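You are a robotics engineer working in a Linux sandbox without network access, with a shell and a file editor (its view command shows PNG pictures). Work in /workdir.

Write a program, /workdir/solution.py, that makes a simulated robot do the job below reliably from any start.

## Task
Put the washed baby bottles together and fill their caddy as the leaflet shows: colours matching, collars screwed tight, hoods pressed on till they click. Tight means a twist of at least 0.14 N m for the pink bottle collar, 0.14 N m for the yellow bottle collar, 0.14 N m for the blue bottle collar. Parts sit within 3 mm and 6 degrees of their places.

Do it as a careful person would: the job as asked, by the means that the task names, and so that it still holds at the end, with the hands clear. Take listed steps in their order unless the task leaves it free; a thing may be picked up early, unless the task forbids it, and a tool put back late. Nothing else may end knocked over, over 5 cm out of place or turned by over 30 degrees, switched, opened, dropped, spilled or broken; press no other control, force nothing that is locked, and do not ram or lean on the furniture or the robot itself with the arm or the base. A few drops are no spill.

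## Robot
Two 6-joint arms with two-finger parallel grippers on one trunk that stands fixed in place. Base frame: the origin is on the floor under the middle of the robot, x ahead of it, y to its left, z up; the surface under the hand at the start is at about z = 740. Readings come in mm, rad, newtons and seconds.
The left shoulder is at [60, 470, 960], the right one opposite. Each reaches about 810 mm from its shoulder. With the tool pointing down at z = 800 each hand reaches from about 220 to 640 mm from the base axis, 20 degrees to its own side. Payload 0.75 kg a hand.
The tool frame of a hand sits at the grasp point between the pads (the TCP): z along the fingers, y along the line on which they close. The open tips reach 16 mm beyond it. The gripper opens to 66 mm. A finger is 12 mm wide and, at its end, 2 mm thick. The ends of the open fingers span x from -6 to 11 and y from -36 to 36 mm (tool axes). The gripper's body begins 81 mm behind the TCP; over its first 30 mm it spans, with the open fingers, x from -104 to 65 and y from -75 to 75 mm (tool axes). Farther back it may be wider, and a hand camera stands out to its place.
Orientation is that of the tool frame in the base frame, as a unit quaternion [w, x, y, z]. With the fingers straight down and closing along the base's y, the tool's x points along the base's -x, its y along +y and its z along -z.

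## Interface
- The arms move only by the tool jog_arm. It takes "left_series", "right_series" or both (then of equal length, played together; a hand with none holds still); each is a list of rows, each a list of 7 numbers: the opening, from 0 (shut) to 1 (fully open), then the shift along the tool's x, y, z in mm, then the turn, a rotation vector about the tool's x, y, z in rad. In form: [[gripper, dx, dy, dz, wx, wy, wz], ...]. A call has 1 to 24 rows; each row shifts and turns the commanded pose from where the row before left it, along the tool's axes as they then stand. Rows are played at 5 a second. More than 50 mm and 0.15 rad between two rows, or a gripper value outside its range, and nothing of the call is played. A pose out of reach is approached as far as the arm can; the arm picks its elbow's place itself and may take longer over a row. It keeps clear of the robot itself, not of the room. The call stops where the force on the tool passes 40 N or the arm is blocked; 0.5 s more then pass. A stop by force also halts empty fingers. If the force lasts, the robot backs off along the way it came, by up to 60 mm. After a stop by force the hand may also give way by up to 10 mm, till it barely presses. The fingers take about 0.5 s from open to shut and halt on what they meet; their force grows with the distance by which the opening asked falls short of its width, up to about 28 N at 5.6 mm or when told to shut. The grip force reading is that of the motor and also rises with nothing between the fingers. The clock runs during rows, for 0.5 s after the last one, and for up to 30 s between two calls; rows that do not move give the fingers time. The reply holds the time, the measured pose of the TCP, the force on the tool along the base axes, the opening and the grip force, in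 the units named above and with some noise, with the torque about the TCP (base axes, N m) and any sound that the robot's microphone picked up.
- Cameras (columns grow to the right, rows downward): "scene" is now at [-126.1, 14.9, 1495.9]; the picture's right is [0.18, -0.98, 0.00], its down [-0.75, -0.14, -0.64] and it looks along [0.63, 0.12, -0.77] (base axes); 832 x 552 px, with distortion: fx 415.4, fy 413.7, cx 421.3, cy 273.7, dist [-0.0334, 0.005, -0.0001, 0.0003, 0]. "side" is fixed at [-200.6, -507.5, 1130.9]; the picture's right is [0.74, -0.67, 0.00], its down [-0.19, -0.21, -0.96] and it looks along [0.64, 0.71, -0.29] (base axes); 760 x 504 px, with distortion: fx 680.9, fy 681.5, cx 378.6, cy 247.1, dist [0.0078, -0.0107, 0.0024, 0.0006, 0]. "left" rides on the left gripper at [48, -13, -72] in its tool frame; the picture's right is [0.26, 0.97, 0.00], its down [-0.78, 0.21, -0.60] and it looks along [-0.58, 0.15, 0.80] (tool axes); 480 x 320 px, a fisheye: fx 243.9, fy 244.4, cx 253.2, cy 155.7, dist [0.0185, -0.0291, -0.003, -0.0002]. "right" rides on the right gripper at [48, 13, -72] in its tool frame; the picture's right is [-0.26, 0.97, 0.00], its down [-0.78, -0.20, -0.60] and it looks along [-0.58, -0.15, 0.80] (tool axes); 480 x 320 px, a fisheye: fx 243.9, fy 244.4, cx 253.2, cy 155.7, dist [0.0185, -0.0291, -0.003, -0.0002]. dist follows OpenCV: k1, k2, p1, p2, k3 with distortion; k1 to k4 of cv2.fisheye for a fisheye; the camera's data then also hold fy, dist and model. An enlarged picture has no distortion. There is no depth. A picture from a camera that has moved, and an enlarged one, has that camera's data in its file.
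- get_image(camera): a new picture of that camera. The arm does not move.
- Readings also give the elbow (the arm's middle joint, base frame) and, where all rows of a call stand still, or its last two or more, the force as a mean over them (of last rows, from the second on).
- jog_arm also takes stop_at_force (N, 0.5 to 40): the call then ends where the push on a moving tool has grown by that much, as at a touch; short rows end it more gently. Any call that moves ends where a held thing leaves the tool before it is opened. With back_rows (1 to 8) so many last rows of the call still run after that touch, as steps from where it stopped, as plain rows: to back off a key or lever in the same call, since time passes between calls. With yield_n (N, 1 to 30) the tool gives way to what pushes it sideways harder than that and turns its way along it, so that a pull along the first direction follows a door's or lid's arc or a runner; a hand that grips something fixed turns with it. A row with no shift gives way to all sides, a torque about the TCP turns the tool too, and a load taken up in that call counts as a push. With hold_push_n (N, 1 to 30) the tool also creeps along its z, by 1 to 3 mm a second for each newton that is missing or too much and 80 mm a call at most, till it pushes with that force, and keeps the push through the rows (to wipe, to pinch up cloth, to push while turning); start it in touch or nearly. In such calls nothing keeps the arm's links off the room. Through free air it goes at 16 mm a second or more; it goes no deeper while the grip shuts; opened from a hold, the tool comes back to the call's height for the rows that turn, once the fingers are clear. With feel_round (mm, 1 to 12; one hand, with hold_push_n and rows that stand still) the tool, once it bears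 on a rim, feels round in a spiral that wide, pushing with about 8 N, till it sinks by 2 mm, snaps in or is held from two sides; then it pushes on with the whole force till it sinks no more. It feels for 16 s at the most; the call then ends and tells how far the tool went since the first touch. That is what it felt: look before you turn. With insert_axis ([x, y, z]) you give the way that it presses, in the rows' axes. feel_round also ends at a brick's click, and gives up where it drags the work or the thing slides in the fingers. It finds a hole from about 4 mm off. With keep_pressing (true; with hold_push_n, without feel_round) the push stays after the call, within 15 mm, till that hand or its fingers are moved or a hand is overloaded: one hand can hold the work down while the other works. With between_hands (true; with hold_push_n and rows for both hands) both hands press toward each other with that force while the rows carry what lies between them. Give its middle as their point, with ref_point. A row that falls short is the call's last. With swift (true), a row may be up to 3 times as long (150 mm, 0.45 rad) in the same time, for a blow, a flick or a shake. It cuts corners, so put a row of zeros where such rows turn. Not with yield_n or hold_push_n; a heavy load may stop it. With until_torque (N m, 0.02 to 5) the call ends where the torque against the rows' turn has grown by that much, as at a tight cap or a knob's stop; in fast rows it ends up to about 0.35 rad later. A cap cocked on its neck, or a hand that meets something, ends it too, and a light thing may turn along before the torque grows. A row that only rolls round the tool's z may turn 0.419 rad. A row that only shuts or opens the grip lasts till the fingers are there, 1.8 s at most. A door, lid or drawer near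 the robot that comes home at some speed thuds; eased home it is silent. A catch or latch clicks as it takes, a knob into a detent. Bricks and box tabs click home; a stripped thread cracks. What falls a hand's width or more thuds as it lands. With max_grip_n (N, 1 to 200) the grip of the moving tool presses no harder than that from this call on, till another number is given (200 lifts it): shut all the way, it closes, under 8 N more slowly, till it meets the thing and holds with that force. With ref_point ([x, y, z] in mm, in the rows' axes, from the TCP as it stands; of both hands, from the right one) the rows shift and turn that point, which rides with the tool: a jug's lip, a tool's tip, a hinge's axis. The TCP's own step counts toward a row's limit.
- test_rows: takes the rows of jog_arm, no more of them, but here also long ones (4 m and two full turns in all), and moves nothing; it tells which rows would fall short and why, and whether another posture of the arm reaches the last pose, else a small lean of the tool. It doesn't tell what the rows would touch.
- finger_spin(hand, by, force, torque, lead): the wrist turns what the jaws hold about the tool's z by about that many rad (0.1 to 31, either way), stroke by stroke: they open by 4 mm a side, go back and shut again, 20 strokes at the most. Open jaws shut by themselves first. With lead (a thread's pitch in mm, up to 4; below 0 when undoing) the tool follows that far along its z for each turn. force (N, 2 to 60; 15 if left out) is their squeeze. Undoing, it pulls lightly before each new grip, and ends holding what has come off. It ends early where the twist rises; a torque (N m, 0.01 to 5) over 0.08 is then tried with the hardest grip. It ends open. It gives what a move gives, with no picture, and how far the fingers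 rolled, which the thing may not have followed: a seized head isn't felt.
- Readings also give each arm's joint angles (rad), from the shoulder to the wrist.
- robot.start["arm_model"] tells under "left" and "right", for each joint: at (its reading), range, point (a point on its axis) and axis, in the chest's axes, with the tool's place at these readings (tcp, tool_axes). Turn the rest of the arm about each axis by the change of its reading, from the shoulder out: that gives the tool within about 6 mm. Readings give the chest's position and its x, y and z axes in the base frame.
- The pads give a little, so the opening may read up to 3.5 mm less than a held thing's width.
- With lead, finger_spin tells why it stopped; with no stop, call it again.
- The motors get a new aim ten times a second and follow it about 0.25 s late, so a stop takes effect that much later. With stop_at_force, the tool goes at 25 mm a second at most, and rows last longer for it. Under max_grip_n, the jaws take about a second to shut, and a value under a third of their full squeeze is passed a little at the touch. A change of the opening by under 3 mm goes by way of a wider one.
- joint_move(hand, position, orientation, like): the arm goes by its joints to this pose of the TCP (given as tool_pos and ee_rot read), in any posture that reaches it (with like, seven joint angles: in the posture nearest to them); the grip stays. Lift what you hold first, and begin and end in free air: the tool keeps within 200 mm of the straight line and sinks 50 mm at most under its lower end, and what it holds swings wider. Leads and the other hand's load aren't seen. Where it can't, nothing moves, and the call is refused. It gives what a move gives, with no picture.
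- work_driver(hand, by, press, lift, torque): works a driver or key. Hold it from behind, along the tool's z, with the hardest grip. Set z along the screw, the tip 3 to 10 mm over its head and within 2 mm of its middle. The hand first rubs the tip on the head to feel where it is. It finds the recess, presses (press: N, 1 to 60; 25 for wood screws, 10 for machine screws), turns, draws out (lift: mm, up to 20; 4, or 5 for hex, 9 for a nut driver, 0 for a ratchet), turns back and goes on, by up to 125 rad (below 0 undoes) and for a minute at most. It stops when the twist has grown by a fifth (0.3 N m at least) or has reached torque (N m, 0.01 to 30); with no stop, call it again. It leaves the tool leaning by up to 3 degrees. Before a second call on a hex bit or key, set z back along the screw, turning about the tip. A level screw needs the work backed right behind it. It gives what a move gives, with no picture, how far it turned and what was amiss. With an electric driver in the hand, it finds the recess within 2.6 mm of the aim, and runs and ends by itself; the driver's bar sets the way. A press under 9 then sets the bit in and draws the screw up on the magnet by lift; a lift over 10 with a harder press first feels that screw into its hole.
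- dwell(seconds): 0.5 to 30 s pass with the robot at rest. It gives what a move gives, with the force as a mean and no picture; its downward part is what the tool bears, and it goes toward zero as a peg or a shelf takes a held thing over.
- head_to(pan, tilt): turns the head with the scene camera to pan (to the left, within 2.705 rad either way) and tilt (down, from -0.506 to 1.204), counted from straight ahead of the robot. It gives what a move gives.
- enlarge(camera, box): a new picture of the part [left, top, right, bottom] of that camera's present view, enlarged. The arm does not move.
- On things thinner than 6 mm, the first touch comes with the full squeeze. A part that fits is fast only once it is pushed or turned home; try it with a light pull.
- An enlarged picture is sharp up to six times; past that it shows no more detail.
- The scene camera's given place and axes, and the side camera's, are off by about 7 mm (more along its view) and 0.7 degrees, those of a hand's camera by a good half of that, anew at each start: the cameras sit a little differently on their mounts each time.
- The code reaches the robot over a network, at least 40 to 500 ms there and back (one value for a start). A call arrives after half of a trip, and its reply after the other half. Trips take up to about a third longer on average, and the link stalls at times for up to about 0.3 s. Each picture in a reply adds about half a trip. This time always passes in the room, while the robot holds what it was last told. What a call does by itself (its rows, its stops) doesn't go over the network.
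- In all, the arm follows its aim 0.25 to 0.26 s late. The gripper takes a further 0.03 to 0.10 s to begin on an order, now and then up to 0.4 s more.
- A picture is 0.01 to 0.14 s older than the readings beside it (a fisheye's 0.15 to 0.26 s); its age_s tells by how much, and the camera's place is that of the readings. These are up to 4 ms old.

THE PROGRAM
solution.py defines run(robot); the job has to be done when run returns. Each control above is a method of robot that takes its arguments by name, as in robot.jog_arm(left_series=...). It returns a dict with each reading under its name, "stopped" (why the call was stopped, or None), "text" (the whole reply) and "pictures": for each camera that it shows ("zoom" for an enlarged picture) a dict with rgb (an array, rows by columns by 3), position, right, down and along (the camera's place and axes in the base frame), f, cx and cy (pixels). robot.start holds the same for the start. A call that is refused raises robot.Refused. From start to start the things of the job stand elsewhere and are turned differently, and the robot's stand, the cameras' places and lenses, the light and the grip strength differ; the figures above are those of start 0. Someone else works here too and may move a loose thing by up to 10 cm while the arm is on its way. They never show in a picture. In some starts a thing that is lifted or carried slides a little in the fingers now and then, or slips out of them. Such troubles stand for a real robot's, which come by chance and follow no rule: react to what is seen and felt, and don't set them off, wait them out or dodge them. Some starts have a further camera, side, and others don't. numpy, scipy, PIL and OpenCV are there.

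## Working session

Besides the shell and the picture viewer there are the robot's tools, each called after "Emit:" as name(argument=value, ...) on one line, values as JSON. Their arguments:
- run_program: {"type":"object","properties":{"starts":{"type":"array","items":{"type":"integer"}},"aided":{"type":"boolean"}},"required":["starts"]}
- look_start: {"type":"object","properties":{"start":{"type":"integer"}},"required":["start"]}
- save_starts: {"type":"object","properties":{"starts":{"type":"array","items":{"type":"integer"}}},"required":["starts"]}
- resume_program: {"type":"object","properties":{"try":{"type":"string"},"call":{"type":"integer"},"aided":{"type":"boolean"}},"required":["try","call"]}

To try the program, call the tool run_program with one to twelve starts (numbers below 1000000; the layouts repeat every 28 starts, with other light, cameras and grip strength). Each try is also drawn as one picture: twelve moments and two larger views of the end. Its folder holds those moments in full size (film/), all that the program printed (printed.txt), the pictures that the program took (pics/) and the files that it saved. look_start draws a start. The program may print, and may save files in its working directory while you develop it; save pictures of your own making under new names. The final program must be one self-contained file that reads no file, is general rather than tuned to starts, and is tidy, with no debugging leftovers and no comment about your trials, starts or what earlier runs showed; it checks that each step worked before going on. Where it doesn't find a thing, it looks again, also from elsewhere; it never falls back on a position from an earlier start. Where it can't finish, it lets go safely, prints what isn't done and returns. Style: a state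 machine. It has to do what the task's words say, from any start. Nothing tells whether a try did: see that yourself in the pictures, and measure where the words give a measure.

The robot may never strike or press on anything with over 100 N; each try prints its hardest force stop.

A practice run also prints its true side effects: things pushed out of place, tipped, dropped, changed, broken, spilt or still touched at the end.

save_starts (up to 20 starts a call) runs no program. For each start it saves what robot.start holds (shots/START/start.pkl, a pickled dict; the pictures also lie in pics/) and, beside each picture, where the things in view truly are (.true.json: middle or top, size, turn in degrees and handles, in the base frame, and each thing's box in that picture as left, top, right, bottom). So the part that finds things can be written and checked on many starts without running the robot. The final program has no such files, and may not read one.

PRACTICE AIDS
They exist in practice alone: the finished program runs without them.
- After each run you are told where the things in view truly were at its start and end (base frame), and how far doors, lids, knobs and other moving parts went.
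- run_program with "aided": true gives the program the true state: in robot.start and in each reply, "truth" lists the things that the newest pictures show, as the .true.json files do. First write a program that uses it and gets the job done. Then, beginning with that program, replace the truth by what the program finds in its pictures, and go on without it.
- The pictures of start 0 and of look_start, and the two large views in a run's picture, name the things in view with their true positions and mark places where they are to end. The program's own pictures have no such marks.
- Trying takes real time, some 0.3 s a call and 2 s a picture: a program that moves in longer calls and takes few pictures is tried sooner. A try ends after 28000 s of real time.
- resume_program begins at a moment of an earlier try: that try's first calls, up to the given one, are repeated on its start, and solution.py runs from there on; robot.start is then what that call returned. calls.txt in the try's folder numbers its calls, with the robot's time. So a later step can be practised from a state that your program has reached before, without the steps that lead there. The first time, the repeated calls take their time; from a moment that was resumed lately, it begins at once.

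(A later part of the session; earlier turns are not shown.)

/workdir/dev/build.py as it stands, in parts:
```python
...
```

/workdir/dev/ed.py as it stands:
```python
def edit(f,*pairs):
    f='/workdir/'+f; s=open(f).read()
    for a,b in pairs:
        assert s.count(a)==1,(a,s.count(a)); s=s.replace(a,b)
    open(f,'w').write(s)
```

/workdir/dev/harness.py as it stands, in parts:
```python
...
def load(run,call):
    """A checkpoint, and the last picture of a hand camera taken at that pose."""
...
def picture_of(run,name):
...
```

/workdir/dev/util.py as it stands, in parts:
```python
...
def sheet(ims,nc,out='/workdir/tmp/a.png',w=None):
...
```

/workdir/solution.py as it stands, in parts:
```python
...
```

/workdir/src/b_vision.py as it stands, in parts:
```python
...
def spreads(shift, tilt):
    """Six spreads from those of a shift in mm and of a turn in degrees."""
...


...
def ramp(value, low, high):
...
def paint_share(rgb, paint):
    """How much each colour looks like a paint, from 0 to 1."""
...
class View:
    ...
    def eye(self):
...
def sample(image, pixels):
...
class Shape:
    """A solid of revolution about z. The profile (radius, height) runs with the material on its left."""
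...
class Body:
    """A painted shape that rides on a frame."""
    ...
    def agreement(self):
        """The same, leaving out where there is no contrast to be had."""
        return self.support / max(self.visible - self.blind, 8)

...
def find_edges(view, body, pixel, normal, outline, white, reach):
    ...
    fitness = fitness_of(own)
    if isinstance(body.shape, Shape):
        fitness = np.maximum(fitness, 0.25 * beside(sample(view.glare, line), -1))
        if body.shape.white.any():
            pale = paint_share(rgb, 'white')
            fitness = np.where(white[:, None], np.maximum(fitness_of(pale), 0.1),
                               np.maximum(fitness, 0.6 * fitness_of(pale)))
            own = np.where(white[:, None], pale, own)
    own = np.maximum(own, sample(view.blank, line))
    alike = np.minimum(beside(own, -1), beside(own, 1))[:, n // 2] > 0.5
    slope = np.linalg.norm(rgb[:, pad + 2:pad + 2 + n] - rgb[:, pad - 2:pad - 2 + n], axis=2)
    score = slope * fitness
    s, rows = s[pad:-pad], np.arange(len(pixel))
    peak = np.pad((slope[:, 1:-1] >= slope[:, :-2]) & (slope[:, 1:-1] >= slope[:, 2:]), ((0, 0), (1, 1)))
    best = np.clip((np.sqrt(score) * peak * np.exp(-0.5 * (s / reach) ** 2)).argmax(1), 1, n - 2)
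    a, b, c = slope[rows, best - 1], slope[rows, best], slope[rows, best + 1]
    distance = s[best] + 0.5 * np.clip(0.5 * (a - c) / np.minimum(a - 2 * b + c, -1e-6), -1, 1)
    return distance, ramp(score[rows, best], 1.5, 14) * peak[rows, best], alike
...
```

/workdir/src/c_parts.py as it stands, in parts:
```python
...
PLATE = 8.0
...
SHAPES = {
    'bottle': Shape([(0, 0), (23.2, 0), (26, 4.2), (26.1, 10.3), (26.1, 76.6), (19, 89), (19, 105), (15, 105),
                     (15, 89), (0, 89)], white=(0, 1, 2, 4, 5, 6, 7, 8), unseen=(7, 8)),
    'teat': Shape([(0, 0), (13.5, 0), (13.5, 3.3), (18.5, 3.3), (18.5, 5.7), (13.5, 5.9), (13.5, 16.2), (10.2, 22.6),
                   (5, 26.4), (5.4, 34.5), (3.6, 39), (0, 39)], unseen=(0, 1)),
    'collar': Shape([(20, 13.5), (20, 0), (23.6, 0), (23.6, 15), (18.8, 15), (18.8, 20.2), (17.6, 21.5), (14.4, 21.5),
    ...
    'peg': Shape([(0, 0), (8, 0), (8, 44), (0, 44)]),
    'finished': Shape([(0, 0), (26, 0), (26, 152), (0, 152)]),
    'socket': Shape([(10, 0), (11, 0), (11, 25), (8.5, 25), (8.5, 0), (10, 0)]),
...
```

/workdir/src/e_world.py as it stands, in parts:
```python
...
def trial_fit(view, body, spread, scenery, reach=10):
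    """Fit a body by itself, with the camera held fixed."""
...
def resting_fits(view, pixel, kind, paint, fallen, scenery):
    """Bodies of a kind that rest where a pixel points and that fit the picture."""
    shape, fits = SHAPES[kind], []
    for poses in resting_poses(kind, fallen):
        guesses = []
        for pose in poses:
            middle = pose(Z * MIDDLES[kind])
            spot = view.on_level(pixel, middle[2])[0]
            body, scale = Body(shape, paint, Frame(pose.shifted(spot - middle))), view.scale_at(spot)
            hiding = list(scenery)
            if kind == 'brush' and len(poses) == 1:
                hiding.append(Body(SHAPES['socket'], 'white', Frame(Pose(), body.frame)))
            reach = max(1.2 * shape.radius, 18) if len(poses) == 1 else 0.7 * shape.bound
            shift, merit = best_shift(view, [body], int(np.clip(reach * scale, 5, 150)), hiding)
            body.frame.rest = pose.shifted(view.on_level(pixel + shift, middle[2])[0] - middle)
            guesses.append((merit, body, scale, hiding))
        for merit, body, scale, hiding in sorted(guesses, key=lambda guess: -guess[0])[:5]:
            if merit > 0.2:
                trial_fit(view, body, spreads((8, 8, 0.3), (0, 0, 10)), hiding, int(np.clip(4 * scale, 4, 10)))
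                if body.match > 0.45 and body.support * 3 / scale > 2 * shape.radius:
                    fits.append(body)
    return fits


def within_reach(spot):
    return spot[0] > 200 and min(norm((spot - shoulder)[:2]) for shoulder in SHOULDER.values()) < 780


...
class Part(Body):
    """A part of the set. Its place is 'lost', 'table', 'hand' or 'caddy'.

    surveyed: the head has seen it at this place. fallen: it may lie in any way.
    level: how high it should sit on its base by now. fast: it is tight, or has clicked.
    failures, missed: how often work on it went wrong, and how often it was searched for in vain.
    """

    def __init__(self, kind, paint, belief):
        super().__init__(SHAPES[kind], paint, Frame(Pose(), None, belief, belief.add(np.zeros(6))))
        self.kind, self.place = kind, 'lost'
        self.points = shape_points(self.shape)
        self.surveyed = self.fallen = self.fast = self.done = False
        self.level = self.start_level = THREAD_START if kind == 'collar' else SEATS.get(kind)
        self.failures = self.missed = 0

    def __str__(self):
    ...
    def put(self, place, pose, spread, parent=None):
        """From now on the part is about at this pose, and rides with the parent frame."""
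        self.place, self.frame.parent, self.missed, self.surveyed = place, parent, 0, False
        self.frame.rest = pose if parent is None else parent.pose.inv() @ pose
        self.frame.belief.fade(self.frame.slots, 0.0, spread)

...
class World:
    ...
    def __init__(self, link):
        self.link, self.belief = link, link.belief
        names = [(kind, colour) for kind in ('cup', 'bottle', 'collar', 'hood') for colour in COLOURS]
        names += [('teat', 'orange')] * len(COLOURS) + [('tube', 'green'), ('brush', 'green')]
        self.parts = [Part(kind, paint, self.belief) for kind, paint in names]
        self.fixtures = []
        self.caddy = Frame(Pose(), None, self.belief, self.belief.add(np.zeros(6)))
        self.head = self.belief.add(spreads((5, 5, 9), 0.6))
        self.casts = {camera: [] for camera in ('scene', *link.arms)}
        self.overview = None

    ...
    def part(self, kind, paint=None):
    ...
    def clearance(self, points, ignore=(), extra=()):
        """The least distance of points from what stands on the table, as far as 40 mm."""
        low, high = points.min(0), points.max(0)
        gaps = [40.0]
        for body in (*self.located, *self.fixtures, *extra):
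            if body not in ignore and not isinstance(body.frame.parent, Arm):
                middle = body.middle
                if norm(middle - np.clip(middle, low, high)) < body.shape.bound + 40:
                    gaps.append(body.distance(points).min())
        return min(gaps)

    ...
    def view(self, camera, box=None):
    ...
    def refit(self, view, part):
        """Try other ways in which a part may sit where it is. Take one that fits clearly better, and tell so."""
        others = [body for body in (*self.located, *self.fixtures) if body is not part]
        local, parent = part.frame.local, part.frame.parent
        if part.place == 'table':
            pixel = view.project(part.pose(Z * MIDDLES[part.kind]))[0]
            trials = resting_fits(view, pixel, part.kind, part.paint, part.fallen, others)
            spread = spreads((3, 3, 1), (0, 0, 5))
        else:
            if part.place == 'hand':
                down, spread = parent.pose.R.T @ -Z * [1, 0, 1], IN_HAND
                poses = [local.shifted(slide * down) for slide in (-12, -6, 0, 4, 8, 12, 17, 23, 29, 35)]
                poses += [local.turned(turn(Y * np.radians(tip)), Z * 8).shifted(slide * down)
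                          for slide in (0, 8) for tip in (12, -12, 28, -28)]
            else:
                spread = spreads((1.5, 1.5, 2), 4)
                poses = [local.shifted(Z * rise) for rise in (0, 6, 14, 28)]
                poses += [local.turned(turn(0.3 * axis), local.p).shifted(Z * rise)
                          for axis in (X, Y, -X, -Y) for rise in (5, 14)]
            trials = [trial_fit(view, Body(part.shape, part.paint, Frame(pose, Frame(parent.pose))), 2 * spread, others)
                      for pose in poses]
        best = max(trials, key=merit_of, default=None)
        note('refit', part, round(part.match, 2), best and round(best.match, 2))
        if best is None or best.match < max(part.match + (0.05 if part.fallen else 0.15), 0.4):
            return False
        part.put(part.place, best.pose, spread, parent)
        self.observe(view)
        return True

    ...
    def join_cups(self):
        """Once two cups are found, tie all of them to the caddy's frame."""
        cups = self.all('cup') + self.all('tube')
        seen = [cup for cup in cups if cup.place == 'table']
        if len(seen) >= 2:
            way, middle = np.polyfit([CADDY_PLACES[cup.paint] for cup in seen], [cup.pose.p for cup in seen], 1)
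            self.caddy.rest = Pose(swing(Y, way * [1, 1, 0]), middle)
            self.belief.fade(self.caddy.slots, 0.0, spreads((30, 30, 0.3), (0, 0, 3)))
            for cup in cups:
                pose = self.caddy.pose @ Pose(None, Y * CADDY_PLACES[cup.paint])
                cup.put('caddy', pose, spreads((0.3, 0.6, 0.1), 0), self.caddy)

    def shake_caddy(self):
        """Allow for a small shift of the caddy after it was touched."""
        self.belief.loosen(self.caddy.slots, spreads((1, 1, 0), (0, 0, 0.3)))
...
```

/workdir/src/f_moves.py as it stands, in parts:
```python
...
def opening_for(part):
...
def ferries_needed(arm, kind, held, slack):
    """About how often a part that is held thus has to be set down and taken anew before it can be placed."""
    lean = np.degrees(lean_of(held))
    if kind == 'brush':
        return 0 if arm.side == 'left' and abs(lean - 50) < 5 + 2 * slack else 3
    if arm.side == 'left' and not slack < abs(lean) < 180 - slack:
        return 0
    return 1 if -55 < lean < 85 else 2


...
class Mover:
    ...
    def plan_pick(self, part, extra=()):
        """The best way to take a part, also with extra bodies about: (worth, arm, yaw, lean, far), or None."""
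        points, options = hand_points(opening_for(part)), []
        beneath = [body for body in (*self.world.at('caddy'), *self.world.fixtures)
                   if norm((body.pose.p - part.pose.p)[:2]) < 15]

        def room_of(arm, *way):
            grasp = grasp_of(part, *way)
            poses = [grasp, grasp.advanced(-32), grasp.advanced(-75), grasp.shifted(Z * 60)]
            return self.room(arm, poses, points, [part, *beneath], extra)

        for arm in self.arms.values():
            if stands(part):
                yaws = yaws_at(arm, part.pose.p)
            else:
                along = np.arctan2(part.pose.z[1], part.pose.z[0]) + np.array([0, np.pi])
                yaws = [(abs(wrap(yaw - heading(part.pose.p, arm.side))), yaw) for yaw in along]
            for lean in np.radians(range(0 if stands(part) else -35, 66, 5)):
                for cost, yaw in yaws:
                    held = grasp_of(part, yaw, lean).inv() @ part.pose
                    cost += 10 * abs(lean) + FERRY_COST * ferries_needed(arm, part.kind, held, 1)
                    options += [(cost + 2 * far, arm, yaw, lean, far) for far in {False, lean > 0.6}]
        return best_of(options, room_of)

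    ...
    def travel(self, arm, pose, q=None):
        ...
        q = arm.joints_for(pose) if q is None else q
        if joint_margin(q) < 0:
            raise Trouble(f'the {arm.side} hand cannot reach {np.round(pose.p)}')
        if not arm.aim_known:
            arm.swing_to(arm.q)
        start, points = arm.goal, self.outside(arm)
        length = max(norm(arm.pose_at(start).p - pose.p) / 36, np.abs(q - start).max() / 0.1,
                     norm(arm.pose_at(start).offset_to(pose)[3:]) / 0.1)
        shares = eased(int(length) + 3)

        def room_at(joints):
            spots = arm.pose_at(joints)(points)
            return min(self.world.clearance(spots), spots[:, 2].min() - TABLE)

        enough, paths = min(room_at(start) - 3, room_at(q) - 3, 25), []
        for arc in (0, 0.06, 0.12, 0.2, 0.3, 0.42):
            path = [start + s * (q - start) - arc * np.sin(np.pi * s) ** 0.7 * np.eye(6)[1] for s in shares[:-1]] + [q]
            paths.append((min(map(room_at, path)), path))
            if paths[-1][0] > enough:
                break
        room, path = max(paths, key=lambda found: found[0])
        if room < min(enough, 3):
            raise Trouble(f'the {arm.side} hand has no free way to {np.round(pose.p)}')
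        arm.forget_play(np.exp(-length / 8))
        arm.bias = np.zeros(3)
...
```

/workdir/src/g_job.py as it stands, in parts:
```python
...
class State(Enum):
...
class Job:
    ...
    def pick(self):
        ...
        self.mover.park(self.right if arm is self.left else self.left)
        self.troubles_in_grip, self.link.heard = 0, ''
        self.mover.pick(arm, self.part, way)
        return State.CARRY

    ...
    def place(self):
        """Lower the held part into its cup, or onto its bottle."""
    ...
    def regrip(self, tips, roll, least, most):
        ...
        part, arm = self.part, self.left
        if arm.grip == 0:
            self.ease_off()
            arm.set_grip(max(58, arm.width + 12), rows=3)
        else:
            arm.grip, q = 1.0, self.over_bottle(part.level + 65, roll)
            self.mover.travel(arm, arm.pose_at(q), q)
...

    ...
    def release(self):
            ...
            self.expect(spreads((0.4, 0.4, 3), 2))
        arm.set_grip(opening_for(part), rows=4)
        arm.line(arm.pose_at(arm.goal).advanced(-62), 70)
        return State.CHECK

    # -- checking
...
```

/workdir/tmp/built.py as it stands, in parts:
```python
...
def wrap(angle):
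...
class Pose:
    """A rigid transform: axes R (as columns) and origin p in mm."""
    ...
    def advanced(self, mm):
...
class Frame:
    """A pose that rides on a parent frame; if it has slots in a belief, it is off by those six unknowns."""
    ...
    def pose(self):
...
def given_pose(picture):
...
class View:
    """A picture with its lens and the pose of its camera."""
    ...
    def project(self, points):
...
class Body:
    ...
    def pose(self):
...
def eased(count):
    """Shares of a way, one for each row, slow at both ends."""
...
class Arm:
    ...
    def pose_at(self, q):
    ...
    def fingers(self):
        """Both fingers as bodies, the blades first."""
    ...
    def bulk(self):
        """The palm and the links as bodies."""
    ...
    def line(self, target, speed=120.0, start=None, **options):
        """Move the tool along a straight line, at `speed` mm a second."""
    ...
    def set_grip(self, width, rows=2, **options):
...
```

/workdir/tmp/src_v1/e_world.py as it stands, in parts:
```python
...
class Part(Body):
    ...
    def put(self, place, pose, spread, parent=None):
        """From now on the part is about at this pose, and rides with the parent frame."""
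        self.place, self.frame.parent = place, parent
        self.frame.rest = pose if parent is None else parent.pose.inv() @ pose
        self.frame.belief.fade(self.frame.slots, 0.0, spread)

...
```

```bash
cd /workdir; sed -n 885,975p runs/020_start41/log.txt | grep -v -E 'CHECKP' | cut -c1-190 | head -90
```

```text
  truth caddy [493.0, 279.0, 854.0] tilt 0 vs 0 err [ 1.3  2.9 -0.5] rel [-1.1  0.3  0.4] m0.00  ('yaws', [40.0, 164.0])
     == PICK yellow collar
     plan right -11.1 [35. 25.] False
   #415 t815 jog_a l n15  p[ 268.8  436.9 1010.6] w64.3 g0.1 F[ 7.9 -1.1  1.8] Mz0.0  
   #416 t819 jog_a r n18  p[415.8  50.  826.4] w64.5 g0.1 F[ -6.3 -13.2   2.1] Mz-0.07  
  look417 0.7s ycup0.8 bcup0.6 ybot0.4 bbot0.7 ycol0.6 bcol0.8 otea0.7 otea0.9 gtub0.9
  truth table [442.0, 68.0, 757.0] tilt 15 vs 180 err [ 3.   2.3 -7.5] rel [ 1.2 -0.3 -7.2] m0.58  
     refit yellow collar 0.58 0.55
   #418 t823 jog_a r n2  p[426.9  57.9 795.4] w64.5 g0.1 F[ -8.3 -13.5   2.3] Mz-0.05  
  look419 0.7s ycup0.8 bcup0.6 ybot0.4 bbot0.4 ycol0.6 bcol0.8 otea1.0 gtub0.9
  truth table [442.0, 68.0, 757.0] tilt 15 vs 180 err [ 2.5  2.2 -7.5] rel [ 0.7 -0.5 -7.2] m0.57  
     refit yellow collar 0.57 0.52
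   #420 t826 jog_a r n2  p[432.6  65.9 772.5] w64.5 g0.0 F[-10.5 -16.    3.2] Mz0.04  
   #421 t828 jog_a r n5  p[438.9  70.7 765.6] w64.7 g1.0 F[-14.1 -20.1  10.2] Mz-0.23  
  look422 0.6s ycup0.8 bcup0.3 ybot0.3 bbot0.4 ycol0.4 gtub0.5
  truth table [442.0, 69.0, 756.0] tilt 15 vs 180 err [ 2.2  0.4 -6.5] rel [ 1.5 -0.7 -6.4] m0.44  
     refit yellow collar 0.44 0.58
  look422 0.5s ycup0.8 bcup0.4 ybot0.3 bbot0.4 ycol0.6 gtub0.5
  truth table [442.0, 69.0, 756.0] tilt 15 vs 0 err [20.3  8.9 -5.4] rel [19.6  7.7 -5.3] m0.60  
PICK: the yellow collar has shifted
     == RECOVER yellow collar
   #424 t833 jog_a r n5  p[423.1  50.  809.7] w64.5 g0.1 F[ 7.4 10.8 -4.4] Mz0.05  
     == CHOOSE yellow collar
  look427 0.4s pcup0.6 ycup0.6 pbot0.4 ybot0.7 pcol0.6 otea0.7 otea1.0 otea0.6 gbru1.0
  truth table [442.0, 69.0, 756.0] tilt 15 vs 0 err [20.3  8.9 -5.4] rel [19.4  7.6 -5.3] m0.00  
  look427 0.6s pcup0.6 ycup0.7 bcup0.9 pbot0.5 ybot0.6 bbot0.8 pcol0.7 bcol1.0 otea0.7 otea0.9 otea0.6 gbru1.0
  truth table [442.0, 69.0, 756.0] tilt 15 vs 0 err [20.2  8.9 -5.4] rel [19.4  7.6 -5.1] m0.00  
  look427 0.5s ycup0.7 bcup0.9 ybot0.7 bbot0.7 bcol1.0 phoo1.0 bhoo1.0 otea1.0 otea0.5
  truth table [442.0, 69.0, 756.0] tilt 15 vs 0 err [20.2  8.9 -5.4] rel [19.4  7.9 -4.9] m0.00  
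     == PICK yellow collar
     plan left -10.7 [16. 25.] False
   #428 t844 jog_a r n19  p[ 271.8 -435.5 1010. ] w64.5 g0.1 F[6.  1.7 1. ] Mz0.03  
   #429 t848 jog_a l n16  p[427.8  69.9 830.3] w64.3 g0.1 F[-7.6 10.3  2. ] Mz0.15  
  look430 1.0s pcup0.9 ycup0.7 bcup0.6 ybot0.6 bbot0.6 ycol0.3 bcol0.8 otea0.7 otea0.4 gtub0.8
  truth table [442.0, 69.0, 756.0] tilt 15 vs 0 err [20.   8.4 -5.4] rel [19.2  7.5 -5.1] m0.29  
     refit yellow collar 0.29 0.55
  look430 0.9s pcup0.9 ycup0.6 bcup0.6 ybot0.6 bbot0.6 ycol0.6 bcol0.8 otea0.7 otea0.4 gtub0.8
  truth table [442.0, 69.0, 756.0] tilt 15 vs 180 err [ 2.4  0.9 -5.5] rel [ 1.4 -0.  -5.3] m0.63  
PICK: the yellow collar has shifted
     == RECOVER yellow collar
   #432 t854 jog_a l n5  p[404.   62.9 880.7] w64.3 g0.0 F[ 0.6 -1.6 -5.3] Mz-0.13  
     == CHOOSE yellow collar
  look435 0.3s pcup0.2 ycup0.6 otea1.0
  truth table [442.0, 69.0, 756.0] tilt 15 vs 180 err [ 2.4  0.9 -5.5] rel [nan nan nan] m0.00  
  look435 0.5s pcup0.3 ycup0.6 bcup0.5 ycol0.6 bcol0.9 otea0.9
  truth table [442.0, 69.0, 756.0] tilt 15 vs 180 err [ 2.4  0.9 -5.5] rel [-0.5 -1.8 -5.2] m0.56  
  look435 0.4s ycup0.7 bcup0.6 ycol0.6 bcol1.0 phoo1.0 yhoo1.0 bhoo1.0 otea1.0
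  truth table [442.0, 69.0, 756.0] tilt 15 vs 180 err [ 2.4  0.9 -5.5] rel [-0.3 -1.7 -4.5] m0.62  
     == PICK yellow collar
     plan right -11.1 [35. 25.] False
   #436 t862 jog_a l n16  p[ 269.5  437.  1011. ] w64.3 g0.0 F[ 6.9 -1.9  2. ] Mz0.0  
   #437 t867 jog_a r n20  p[414.4  49.3 828.3] w64.5 g0.1 F[ -7.9 -11.3   2.3] Mz-0.05  
  look438 0.8s ycup0.6 bcup0.6 ybot0.4 bbot0.8 ycol0.5 bcol0.8 otea0.7 otea0.9 gtub0.8
  truth table [442.0, 69.0, 756.0] tilt 15 vs 180 err [ 2.4  0.8 -5.6] rel [ 1.4 -0.2 -5.3] m0.51  
     refit yellow collar 0.51 0.51
   #439 t871 jog_a r n2  p[428.   57.2 796.8] w64.5 g0.1 F[ -8.5 -13.9   2.5] Mz0.02  
  look440 0.8s ycup0.7 bcup0.6 ybot0.5 bbot0.4 ycol0.5 bcol0.6 otea0.9 gtub0.9
  truth table [442.0, 69.0, 756.0] tilt 15 vs 180 err [ 2.5  0.3 -5.6] rel [ 1.5 -0.8 -5.3] m0.50  
     refit yellow collar 0.5 0.5
   #441 t874 jog_a r n2  p[433.5  63.9 773.8] w64.5 g0.1 F[-10.7 -15.9   2.8] Mz0.01  
   #442 t876 jog_a r n5  p[439.6  68.  764.8] w64.7 g0.7 F[-13.  -18.7   7.8] Mz-0.14  
  look443 0.8s ycup0.8 bcup0.3 ybot0.3 bbot0.4 ycol0.4 gtub0.6
  truth table [442.0, 69.0, 756.0] tilt 14 vs 180 err [ 2.   0.3 -5.7] rel [ 2.  -0.2 -5.5] m0.38  
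     refit yellow collar 0.38 None
     miss [ 1.9 -0.1 -2.5] 0.5
   #444 t880 jog_a r n2  p[440.4  68.  765.4] w64.9 g1.9 F[-15.6 -19.9  13. ] Mz-0.36  
   #445 t881 jog_a r n2  p[441.8  69.4 765.4] w64.9 g1.1 F[-15.  -21.3  14.5] Mz-0.33  
   #446 t882 jog_a r n5 {'max_grip_n': 200} p[443.3  67.6 764.6] w53.5 g0.0 F[ -8.4 -13.9   0.7] Mz0.03 stopped in row 1 (right hand): the force on the tool passed its limit at 40 N (the rea
PICK: the right arm was stopped: stopped in row 1 (right hand): the force on the tool passed its limit at 40 N (the readings are from after the stop); the commanded pose is now the measured 
     == RECOVER yellow collar
   #448 t884 joint r n0  p[443.4  67.3 764.8] w53.5 g0.1 F[ 3.5  6.8 -0.8] Mz-0.01  stops so far: 1, the hardest at 40 N
   #449 t886 jog_a r n4  p[443.6  67.3 764.8] w65.9 g0.1 F[-0.6 -0.9 -0.5] Mz0.04  stops so far: 1, the hardest at 40 N
   #450 t888 jog_a r n5  p[425.3  53.  816.5] w65.9 g0.0 F[10.7 16.6 -4.2] Mz0.04  stops so far: 1, the hardest at 40 N
     == CHOOSE yellow collar
  look453 0.4s pcup0.3 ycup0.2 pbot0.2 ybot0.2 pcol0.3 otea0.4 otea1.0 otea0.2 gbru1.0
  truth table [445.0, 69.0, 756.0] tilt 14 vs 180 err [-1.   0.3 -5.7] rel [-1.4  3.9 -5.6] m0.00  
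  look454 0.7s pcup0.7 ycup0.9 bcup0.8 pbot0.7 ybot0.7 bbot0.8 pcol0.9 ycol0.3 bcol1.0 otea1.0 otea1.0 otea1.0 gbru1.0
  truth table [445.0, 69.0, 756.0] tilt 14 vs 180 err [-1.1  0.3 -5.7] rel [-2.8 -2.2 -5.3] m0.30  
     caddy [499. 204. 748.]
  look454 0.4s pcup0.7 ycup0.8 pbot0.7 ybot0.7 pcol0.9 otea1.0 otea1.0 otea1.0 gbru1.0
  truth table [445.0, 69.0, 756.0] tilt 14 vs 180 err [-1.1  0.3 -5.7] rel [-2.9 -2.2 -5.6] m0.00  
  look454 0.6s pcup0.7 ycup0.9 bcup0.9 pbot0.7 ybot0.7 bbot0.7 pcol0.9 ycol0.4 bcol1.0 otea0.9 otea1.0 otea1.0 gbru1.0
```

```bash
cd /workdir; sed -n 78,88p runs/020_start45/log.txt | cut -c1-120; sed -n 1214,1222p runs/020_start36/log.txt | cut -c1-120; grep -E 'plan|spot' runs/020_start29/log.txt | tail -14 | head -8; ls runs/020_start45/ov | head -30 | tr '\n' ' '
```

```text
  look40 0.4s pcol1.0 bcol0.8 yhoo1.0
  truth hand [587.0, 24.0, 808.0] tilt 1 vs 1 err [-0.5  3.8 -0.1] rel [-0.   0.1  0.3] m0.97 (array([ 8.1,  0.1, 20.4])
     == CARRY pink collar
CHECKPOINT 40 CARRY
     == FERRY pink collar
CHECKPOINT 40 FERRY
  look43 0.5s pcup0.9 ycup1.0 pbot0.0 ybot0.1 bbot0.7 otea1.0 otea1.0
  truth hand [587.0, 24.0, 809.0] tilt 1 vs 1 err [-0.5  3.8 -1.1] rel [ 0.9 -1.4 -1.5] m0.00 (array([ 8.1,  0.1, 20.4])
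     astray yellow bottle 75 0 5
  look43 1.0s pcup0.9 ycup1.0 bcup0.8 pbot0.0 bbot0.6 pcol1.0 ycol0.9 bcol0.9 phoo0.9 otea1.0 otea1.0 otea1.0 gtub1.0
  truth hand [587.0, 24.0, 809.0] tilt 1 vs 1 err [-0.4  3.6 -0.9] rel [ 0.4  0.3 -0.6] m1.00 (array([ 8.1,  0.1, 20.5])
   #603 t972 jog_a l n4  p[495.6 116.1 922.7] w17.1 g0.0 F[-9.5  7.8 -4.5] Mz-0.04  
   #604 t974 jog_a l n5  p[496.  115.3 975.8] w17.1 g0.0 F[-4.5  3.7 -1.9] Mz0.01  
     == CHOOSE blue hood
CHECKPOINT 604 CHOOSE
  look607 0.5s pcup1.0 ycup0.9 pbot0.4 ybot0.6 pcol0.9 ycol1.0 otea0.9 otea0.9 gbru0.1
  truth caddy [495.0, 110.0, 880.0] tilt 0 vs 0 err [ 0.4  1.6 -0.9] rel [-0.5  0.8 -0.5] m0.00  
     astray brush 34 0 4
  look607 1.0s pcup1.0 ycup0.9 bcup0.8 pbot0.4 ybot0.6 bbot0.3 pcol0.9 ycol1.0 bcol0.6 yhoo0.9 bhoo1.0 otea0.9 otea0.9 g
  truth caddy [495.0, 110.0, 880.0] tilt 0 vs 0 err [ 0.5  0.7 -1.3] rel [-0.3 -0.7 -0.8] m0.96  
     spot 1.5 [300. -40. 740.] [ 81. -10.  92.]
     plan right 0.9 [ 81. -10.] False
     spot 1.5 [300. -40. 740.] [ 81. -10.  92.]
     plan right 0.9 [ 81. -10.] False
     spot 1.5 [300. -40. 740.] [81. -9. 92.]
     plan right 0.9 [ 80. -10.] False
     spot 1.5 [300. -40. 740.] [ 81. -10.  92.]
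     plan right 0.9 [ 80. -10.] False
0009.jpg 0012.jpg 0014.jpg 0016.jpg 0020.jpg 0022.jpg 0024.jpg 0027.jpg 0029.jpg 0031.jpg 0034.jpg 0037.jpg 0040.jpg 0043.jpg 0045.jpg 0047.jpg 0051.jpg 0054.jpg 0059.jpg 0062.jpg 0064.jpg 0066.jpg 0069.jpg 0072.jpg 0074.jpg 0077.jpg 0079.jpg 0082.jpg 0090.jpg 0092.jpg 
```

```bash
cd /workdir; cat > tmp/bulk.py <<'E'
import sys; sys.path[:0]=['/workdir/dev']
from harness import *
import glob
ims=[]
for run,ck in (('020_start45',40),('020_start36',604)):
    job=load(run,ck); w=job.world
    fs=sorted(glob.glob(f'runs/{run}/pics/*_zoom.json'),key=lambda f:int(os.path.basename(f).split('_')[0]))
    fs=[f for f in fs if int(os.path.basename(f).split('_')[0])>=ck][:1]
    for f in fs:
        d=picture_of(run,os.path.basename(f)[:-5]); v=View(d,Frame(Pose(),Frame(given_pose(d)),w.belief,w.head))
        im=d['rgb'].copy()
        for b in job.left.bulk()+job.left.fingers():
            px=v.project(b.pose(b.shape.corners)); cv2.polylines(im,[cv2.convexHull(np.clip(px,-3000,3000).astype(np.int32))],True,(255,0,0),1)
        ims.append(im)
sheet(ims,2,w=760)
E
python3 tmp/bulk.py
```

```text
(no output)
```

View /workdir/tmp/a.png

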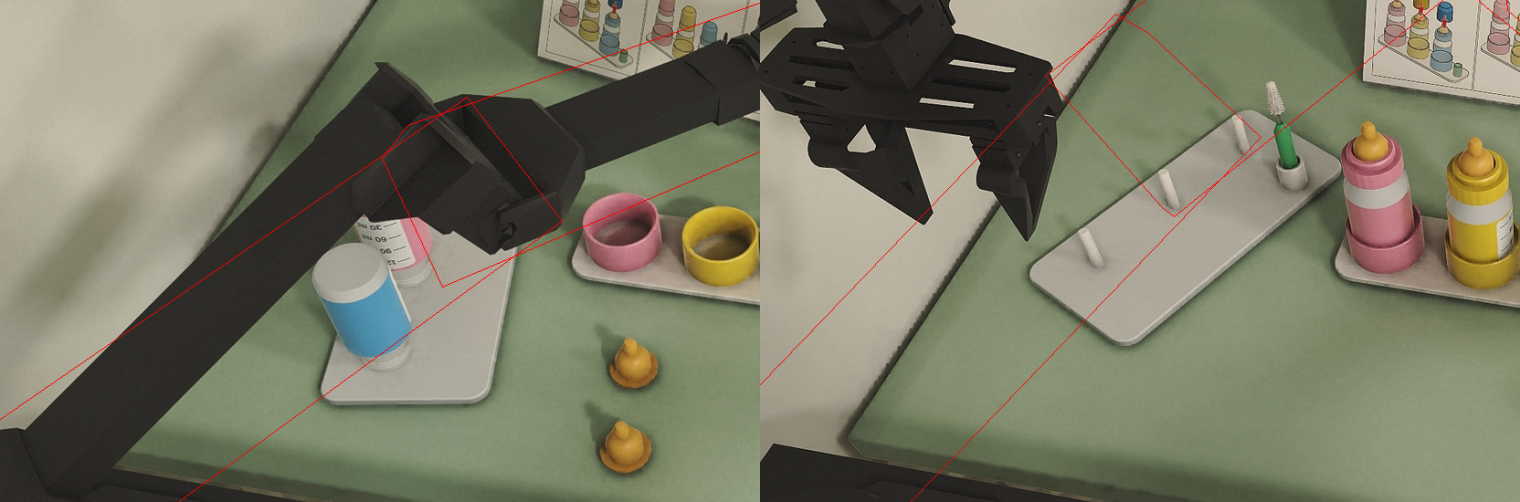

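```bash
cd /workdir; python3 - <<'E'
import sys; sys.path[:0]=['/workdir/dev']
from ed import edit
edit('src/b_vision.py',
("    own = np.maximum(own, sample(view.blank, line))\n","    own = np.max([own, sample(view.blank, line), paint_share(rgb, 'black')], axis=0)\n"),
('''"""The same, leaving out where there is no contrast to be had."""''','''"""The same, leaving out where there is no contrast to be had or something dark is in the way."""'''))
edit('src/c_parts.py',
("""    'finished': Shape(""","""    'plate': Shape([(0, 0), (46, 0), (46, PLATE), (0, PLATE)]),
    'finished': Shape("""))
edit('src/e_world.py',
("    return spot[0] > 200 and min(","    return 200 < spot[0] < 715 and min("),
('''                trial_fit(view, body, spreads((8, 8, 0.3), (0, 0, 10)), hiding, int(np.clip(4 * scale, 4, 10)))
''','''                trial_fit(view, body, spreads((8, 8, 0.3), (0, 0, 10)), hiding, int(np.clip(4 * scale, 4, 10)))
                if fallen and 0.3 < body.match < 0.8:
                    leaning = trial_fit(view, Body(shape, paint, Frame(body.pose)), spreads((6, 6, 4), 10), hiding)
                    body = leaning if leaning.match > body.match + 0.15 else body
'''),
("                if body.match > 0.45 and body.support * 3 / scale > 2 * shape.radius:\n",
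 "                if body.match > 0.45 and body.support * 3 / scale > 2 * shape.radius and within_reach(body.middle):\n"),
('''        self.place, self.frame.parent, self.missed, self.surveyed = place, parent, 0, False
''','''        self.place, self.frame.parent = place, parent
        self.surveyed, self.missed, self.ways_tried = False, 0, []
'''),
('''        self.failures = self.missed = 0
''','''        self.failures, self.missed, self.ways_tried = 0, 0, []
'''),
('''    failures, missed: how often work on it went wrong, and how often it was searched for in vain.
''','''    failures, missed: how often work on it went wrong, and how often it was searched for in vain.
    ways_tried: how the hands have tried to take it from this place.
'''),
('''        self.fixtures = []
''','''        self.fixtures, self.plates = [], []
'''),
("for body in (*self.located, *self.fixtures, *extra):","for body in (*self.located, *self.fixtures, *self.plates, *extra):"),
('''                cup.put('caddy', pose, spreads((0.3, 0.6, 0.1), 0), self.caddy)
''','''                cup.put('caddy', pose, spreads((0.3, 0.6, 0.1), 0), self.caddy)
            self.plates = [Body(SHAPES['plate'], None, Frame(Pose(None, [0, y, -PLATE]), self.caddy))
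                           for y in np.linspace(-130, 90, 6)]
'''),
("            spread = spreads((3, 3, 1), (0, 0, 5))\n","            spread = spreads(3, 3) if part.fallen else spreads((3, 3, 0.3), 0)\n"),
)
edit('src/f_moves.py',
('''    """About how often a part that is held thus has to be set down and taken anew before it can be placed."""
''','''    """0 if a part that is held thus can go to its place, 1 if it can be stood up to be taken anew, else many."""
'''),
("< 5 + 2 * slack else 3","< 5 + 2 * slack else 4"),("return 1 if -55 < lean < 85 else 2","return 1 if -55 < lean < 85 else 4"),
('''                    options += [(cost + 2 * far,''','''                    cost += 5 * sum(tried is arm and abs(wrap(y - yaw)) < 0.4 and abs(old - lean) < 0.15
                                    for tried, y, old, _ in part.ways_tried)
                    options += [(cost + 2 * far,'''),
('''        shares = eased(int(length) + 3)

''','''
'''),
('''        for arc in (0, 0.06, 0.12, 0.2, 0.3, 0.42):
            path = [start + s * (q - start) - arc * np.sin(np.pi * s) ** 0.7 * np.eye(6)[1] for s in shares[:-1]] + [q]
''','''        for arc, steep in ((0, 0), (0.06, 0), (0.12, 0), (0.2, 0), (0.2, 0.2), (0.3, 0), (0.3, 0.2), (0.42, 0.1)):
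            path = [start + ramp(s, steep, 1 - steep) * (q - start) - arc * np.sin(np.pi * s) ** 0.7 * np.eye(6)[1]
                    for s in eased(int(length * (1 + 3 * steep) + 15 * arc) + 3)[:-1]] + [q]
'''))
edit('src/g_job.py',
('''        self.troubles_in_grip, self.link.heard = 0, ''
''','''        self.troubles_in_grip, self.link.heard = 0, ''
        self.part.ways_tried.append(plan[1:])
'''),
('''        arm.set_grip(opening_for(part), rows=4)
        arm.line(arm.pose_at(arm.goal).advanced(-62), 70)
        return State.CHECK
''','''        if arm.grip == 0:
            arm.set_grip(opening_for(part), rows=4)
            arm.line(arm.pose_at(arm.goal).advanced(-62), 70)
        return State.CHECK
'''))
E
sed -n 1476,1580p runs/020_start32/log.txt | grep -E 'plan|spot|==|truth (table|hand)' | grep -v m0.00 | cut -c1-170 | head -40; for s in 43 46 47 35; do grep -A12 '== INSPECT' runs/020_start$s/log.txt | grep -E 'sits|refit'; done
```

```text
     == RECOVER brush
     == CHOOSE brush
     == FIND brush
     == CHOOSE brush
  truth table [502.0, 377.0, 747.0] tilt 90 vs 90 err [-4.7 -0.3 -0.5] rel [-0.7 -0.3  0. ] m0.93  
  truth table [502.0, 377.0, 747.0] tilt 90 vs 90 err [-4.5 -0.2 -0.7] rel [-0.3 -0.2 -0.2] m1.00  
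     == PICK brush
     plan left -19.1 [ 61. -15.] False
  truth table [502.0, 377.0, 747.0] tilt 90 vs 90 err [-4.4 -0.3 -0.7] rel [nan nan nan] m0.99  
  truth table [502.0, 377.0, 747.0] tilt 90 vs 90 err [-4.  -0.3 -1. ] rel [nan nan nan] m0.94  
  truth table [502.0, 377.0, 747.0] tilt 90 vs 90 err [-4.  -0.2 -0.9] rel [nan nan nan] m0.88  
  truth hand [500.0, 377.0, 804.0] tilt 90 vs 91 err [-4.4  0.5 -1.6] rel [nan nan nan] m0.90 (array([45.6,  0.2, 25.8]), array([-0.97, -0.  , -0.24])) 
     == CARRY brush
     == FERRY brush
  truth hand [500.0, 377.0, 804.0] tilt 90 vs 91 err [-4.   0.4 -0.4] rel [0.1 0.4 0.2] m0.92 (array([45.8,  0.1, 25.5]), array([-0.97, -0.  , -0.25])) 
  truth hand [500.0, 377.0, 804.0] tilt 90 vs 91 err [-3.9  0.3 -0.3] rel [0.4 0.4 0.2] m0.80 (array([45.8,  0.1, 25.4]), array([-0.97, -0.  , -0.25])) 
     spot 4.7 [340. 260. 740.] [103. -14.  90.]
  truth hand [341.0, 270.0, 803.0] tilt 89 vs 90 err [-4.1  0.7 -1.3] rel [nan nan nan] m0.94 (array([45.7,  0.1, 25.5]), array([-0.97, -0.  , -0.24])) 
  truth hand [342.0, 270.0, 761.0] tilt 89 vs 90 err [-4.5  0.7 -1.6] rel [nan nan nan] m0.98 (array([45.6,  0.1, 25.9]), array([-0.97, -0.  , -0.24])) 
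  truth table [341.0, 271.0, 747.0] tilt 90 vs 90 err [-4.   0.6 -0. ] rel [nan nan nan] m0.92  
     == CHOOSE brush
  truth table [341.0, 271.0, 747.0] tilt 90 vs 90 err [-4.  -0.  -0.1] rel [-0.1  0.3  0.5] m0.90  
  truth table [341.0, 271.0, 747.0] tilt 90 vs 90 err [-4.1 -0.2 -0.1] rel [0.1 0.5 0.5] m0.95  
     == PICK brush
     plan left 3.4 [102. -35.] False
  truth table [341.0, 271.0, 747.0] tilt 90 vs 90 err [-4.2 -0.1 -0. ] rel [nan nan nan] m0.89  
  truth table [341.0, 271.0, 747.0] tilt 90 vs 90 err [-3.9 -0.5 -0. ] rel [nan nan nan] m0.81  
  truth table [341.0, 271.0, 747.0] tilt 90 vs 90 err [-4.  -0.6 -0. ] rel [nan nan nan] m0.84  
     sits [  0.3   0.2 110.7] 0.1 1.0
     sits [  0.2  -0.1 110.4] 0.1 1.0
     sits [  0.2   0.1 109.5] 0.4 0.99
     sits [-0.1  0.4 -0.1] 0.4 0.84
     sits [ -1.7  -0.9 110.4] 1.5 0.9
     sits [  0.2  -0.1 109.8] 0.4 0.98
     sits [  0.    0.1 109.2] 0.2 0.9
     sits [ 0.1 -0.4  0. ] 0.2 0.96
     sits [ -0.   -0.2 109.3] 0.5 1.0
     sits [ -0.1  -0.2 109.2] 0.6 1.0
     sits [  0.1  -0.2 109.1] 0.2 0.96
     sits [ 0.2 -0.3 -0.1] 0.3 0.91
     sits [  0.1   0.1 109.4] 0.0 1.0
     sits [  0.2  -0.2 110.2] 0.1 0.99
     sits [  0.2   0.2 109.5] 0.4 0.97
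     sits [ 0.1  0.  -0. ] 0.1 0.95
```

```bash
cd /workdir; python3 dev/build.py && python3 -c "import solution" && awk 'length>120{print FILENAME":"FNR}' solution.py; grep -c note solution.py; grep -n note solution.py; cp -r src tmp/src_v2
```

```text
2
2018:                    self.note_fall(arm.held)
2024:    def note_fall(self, part):
```

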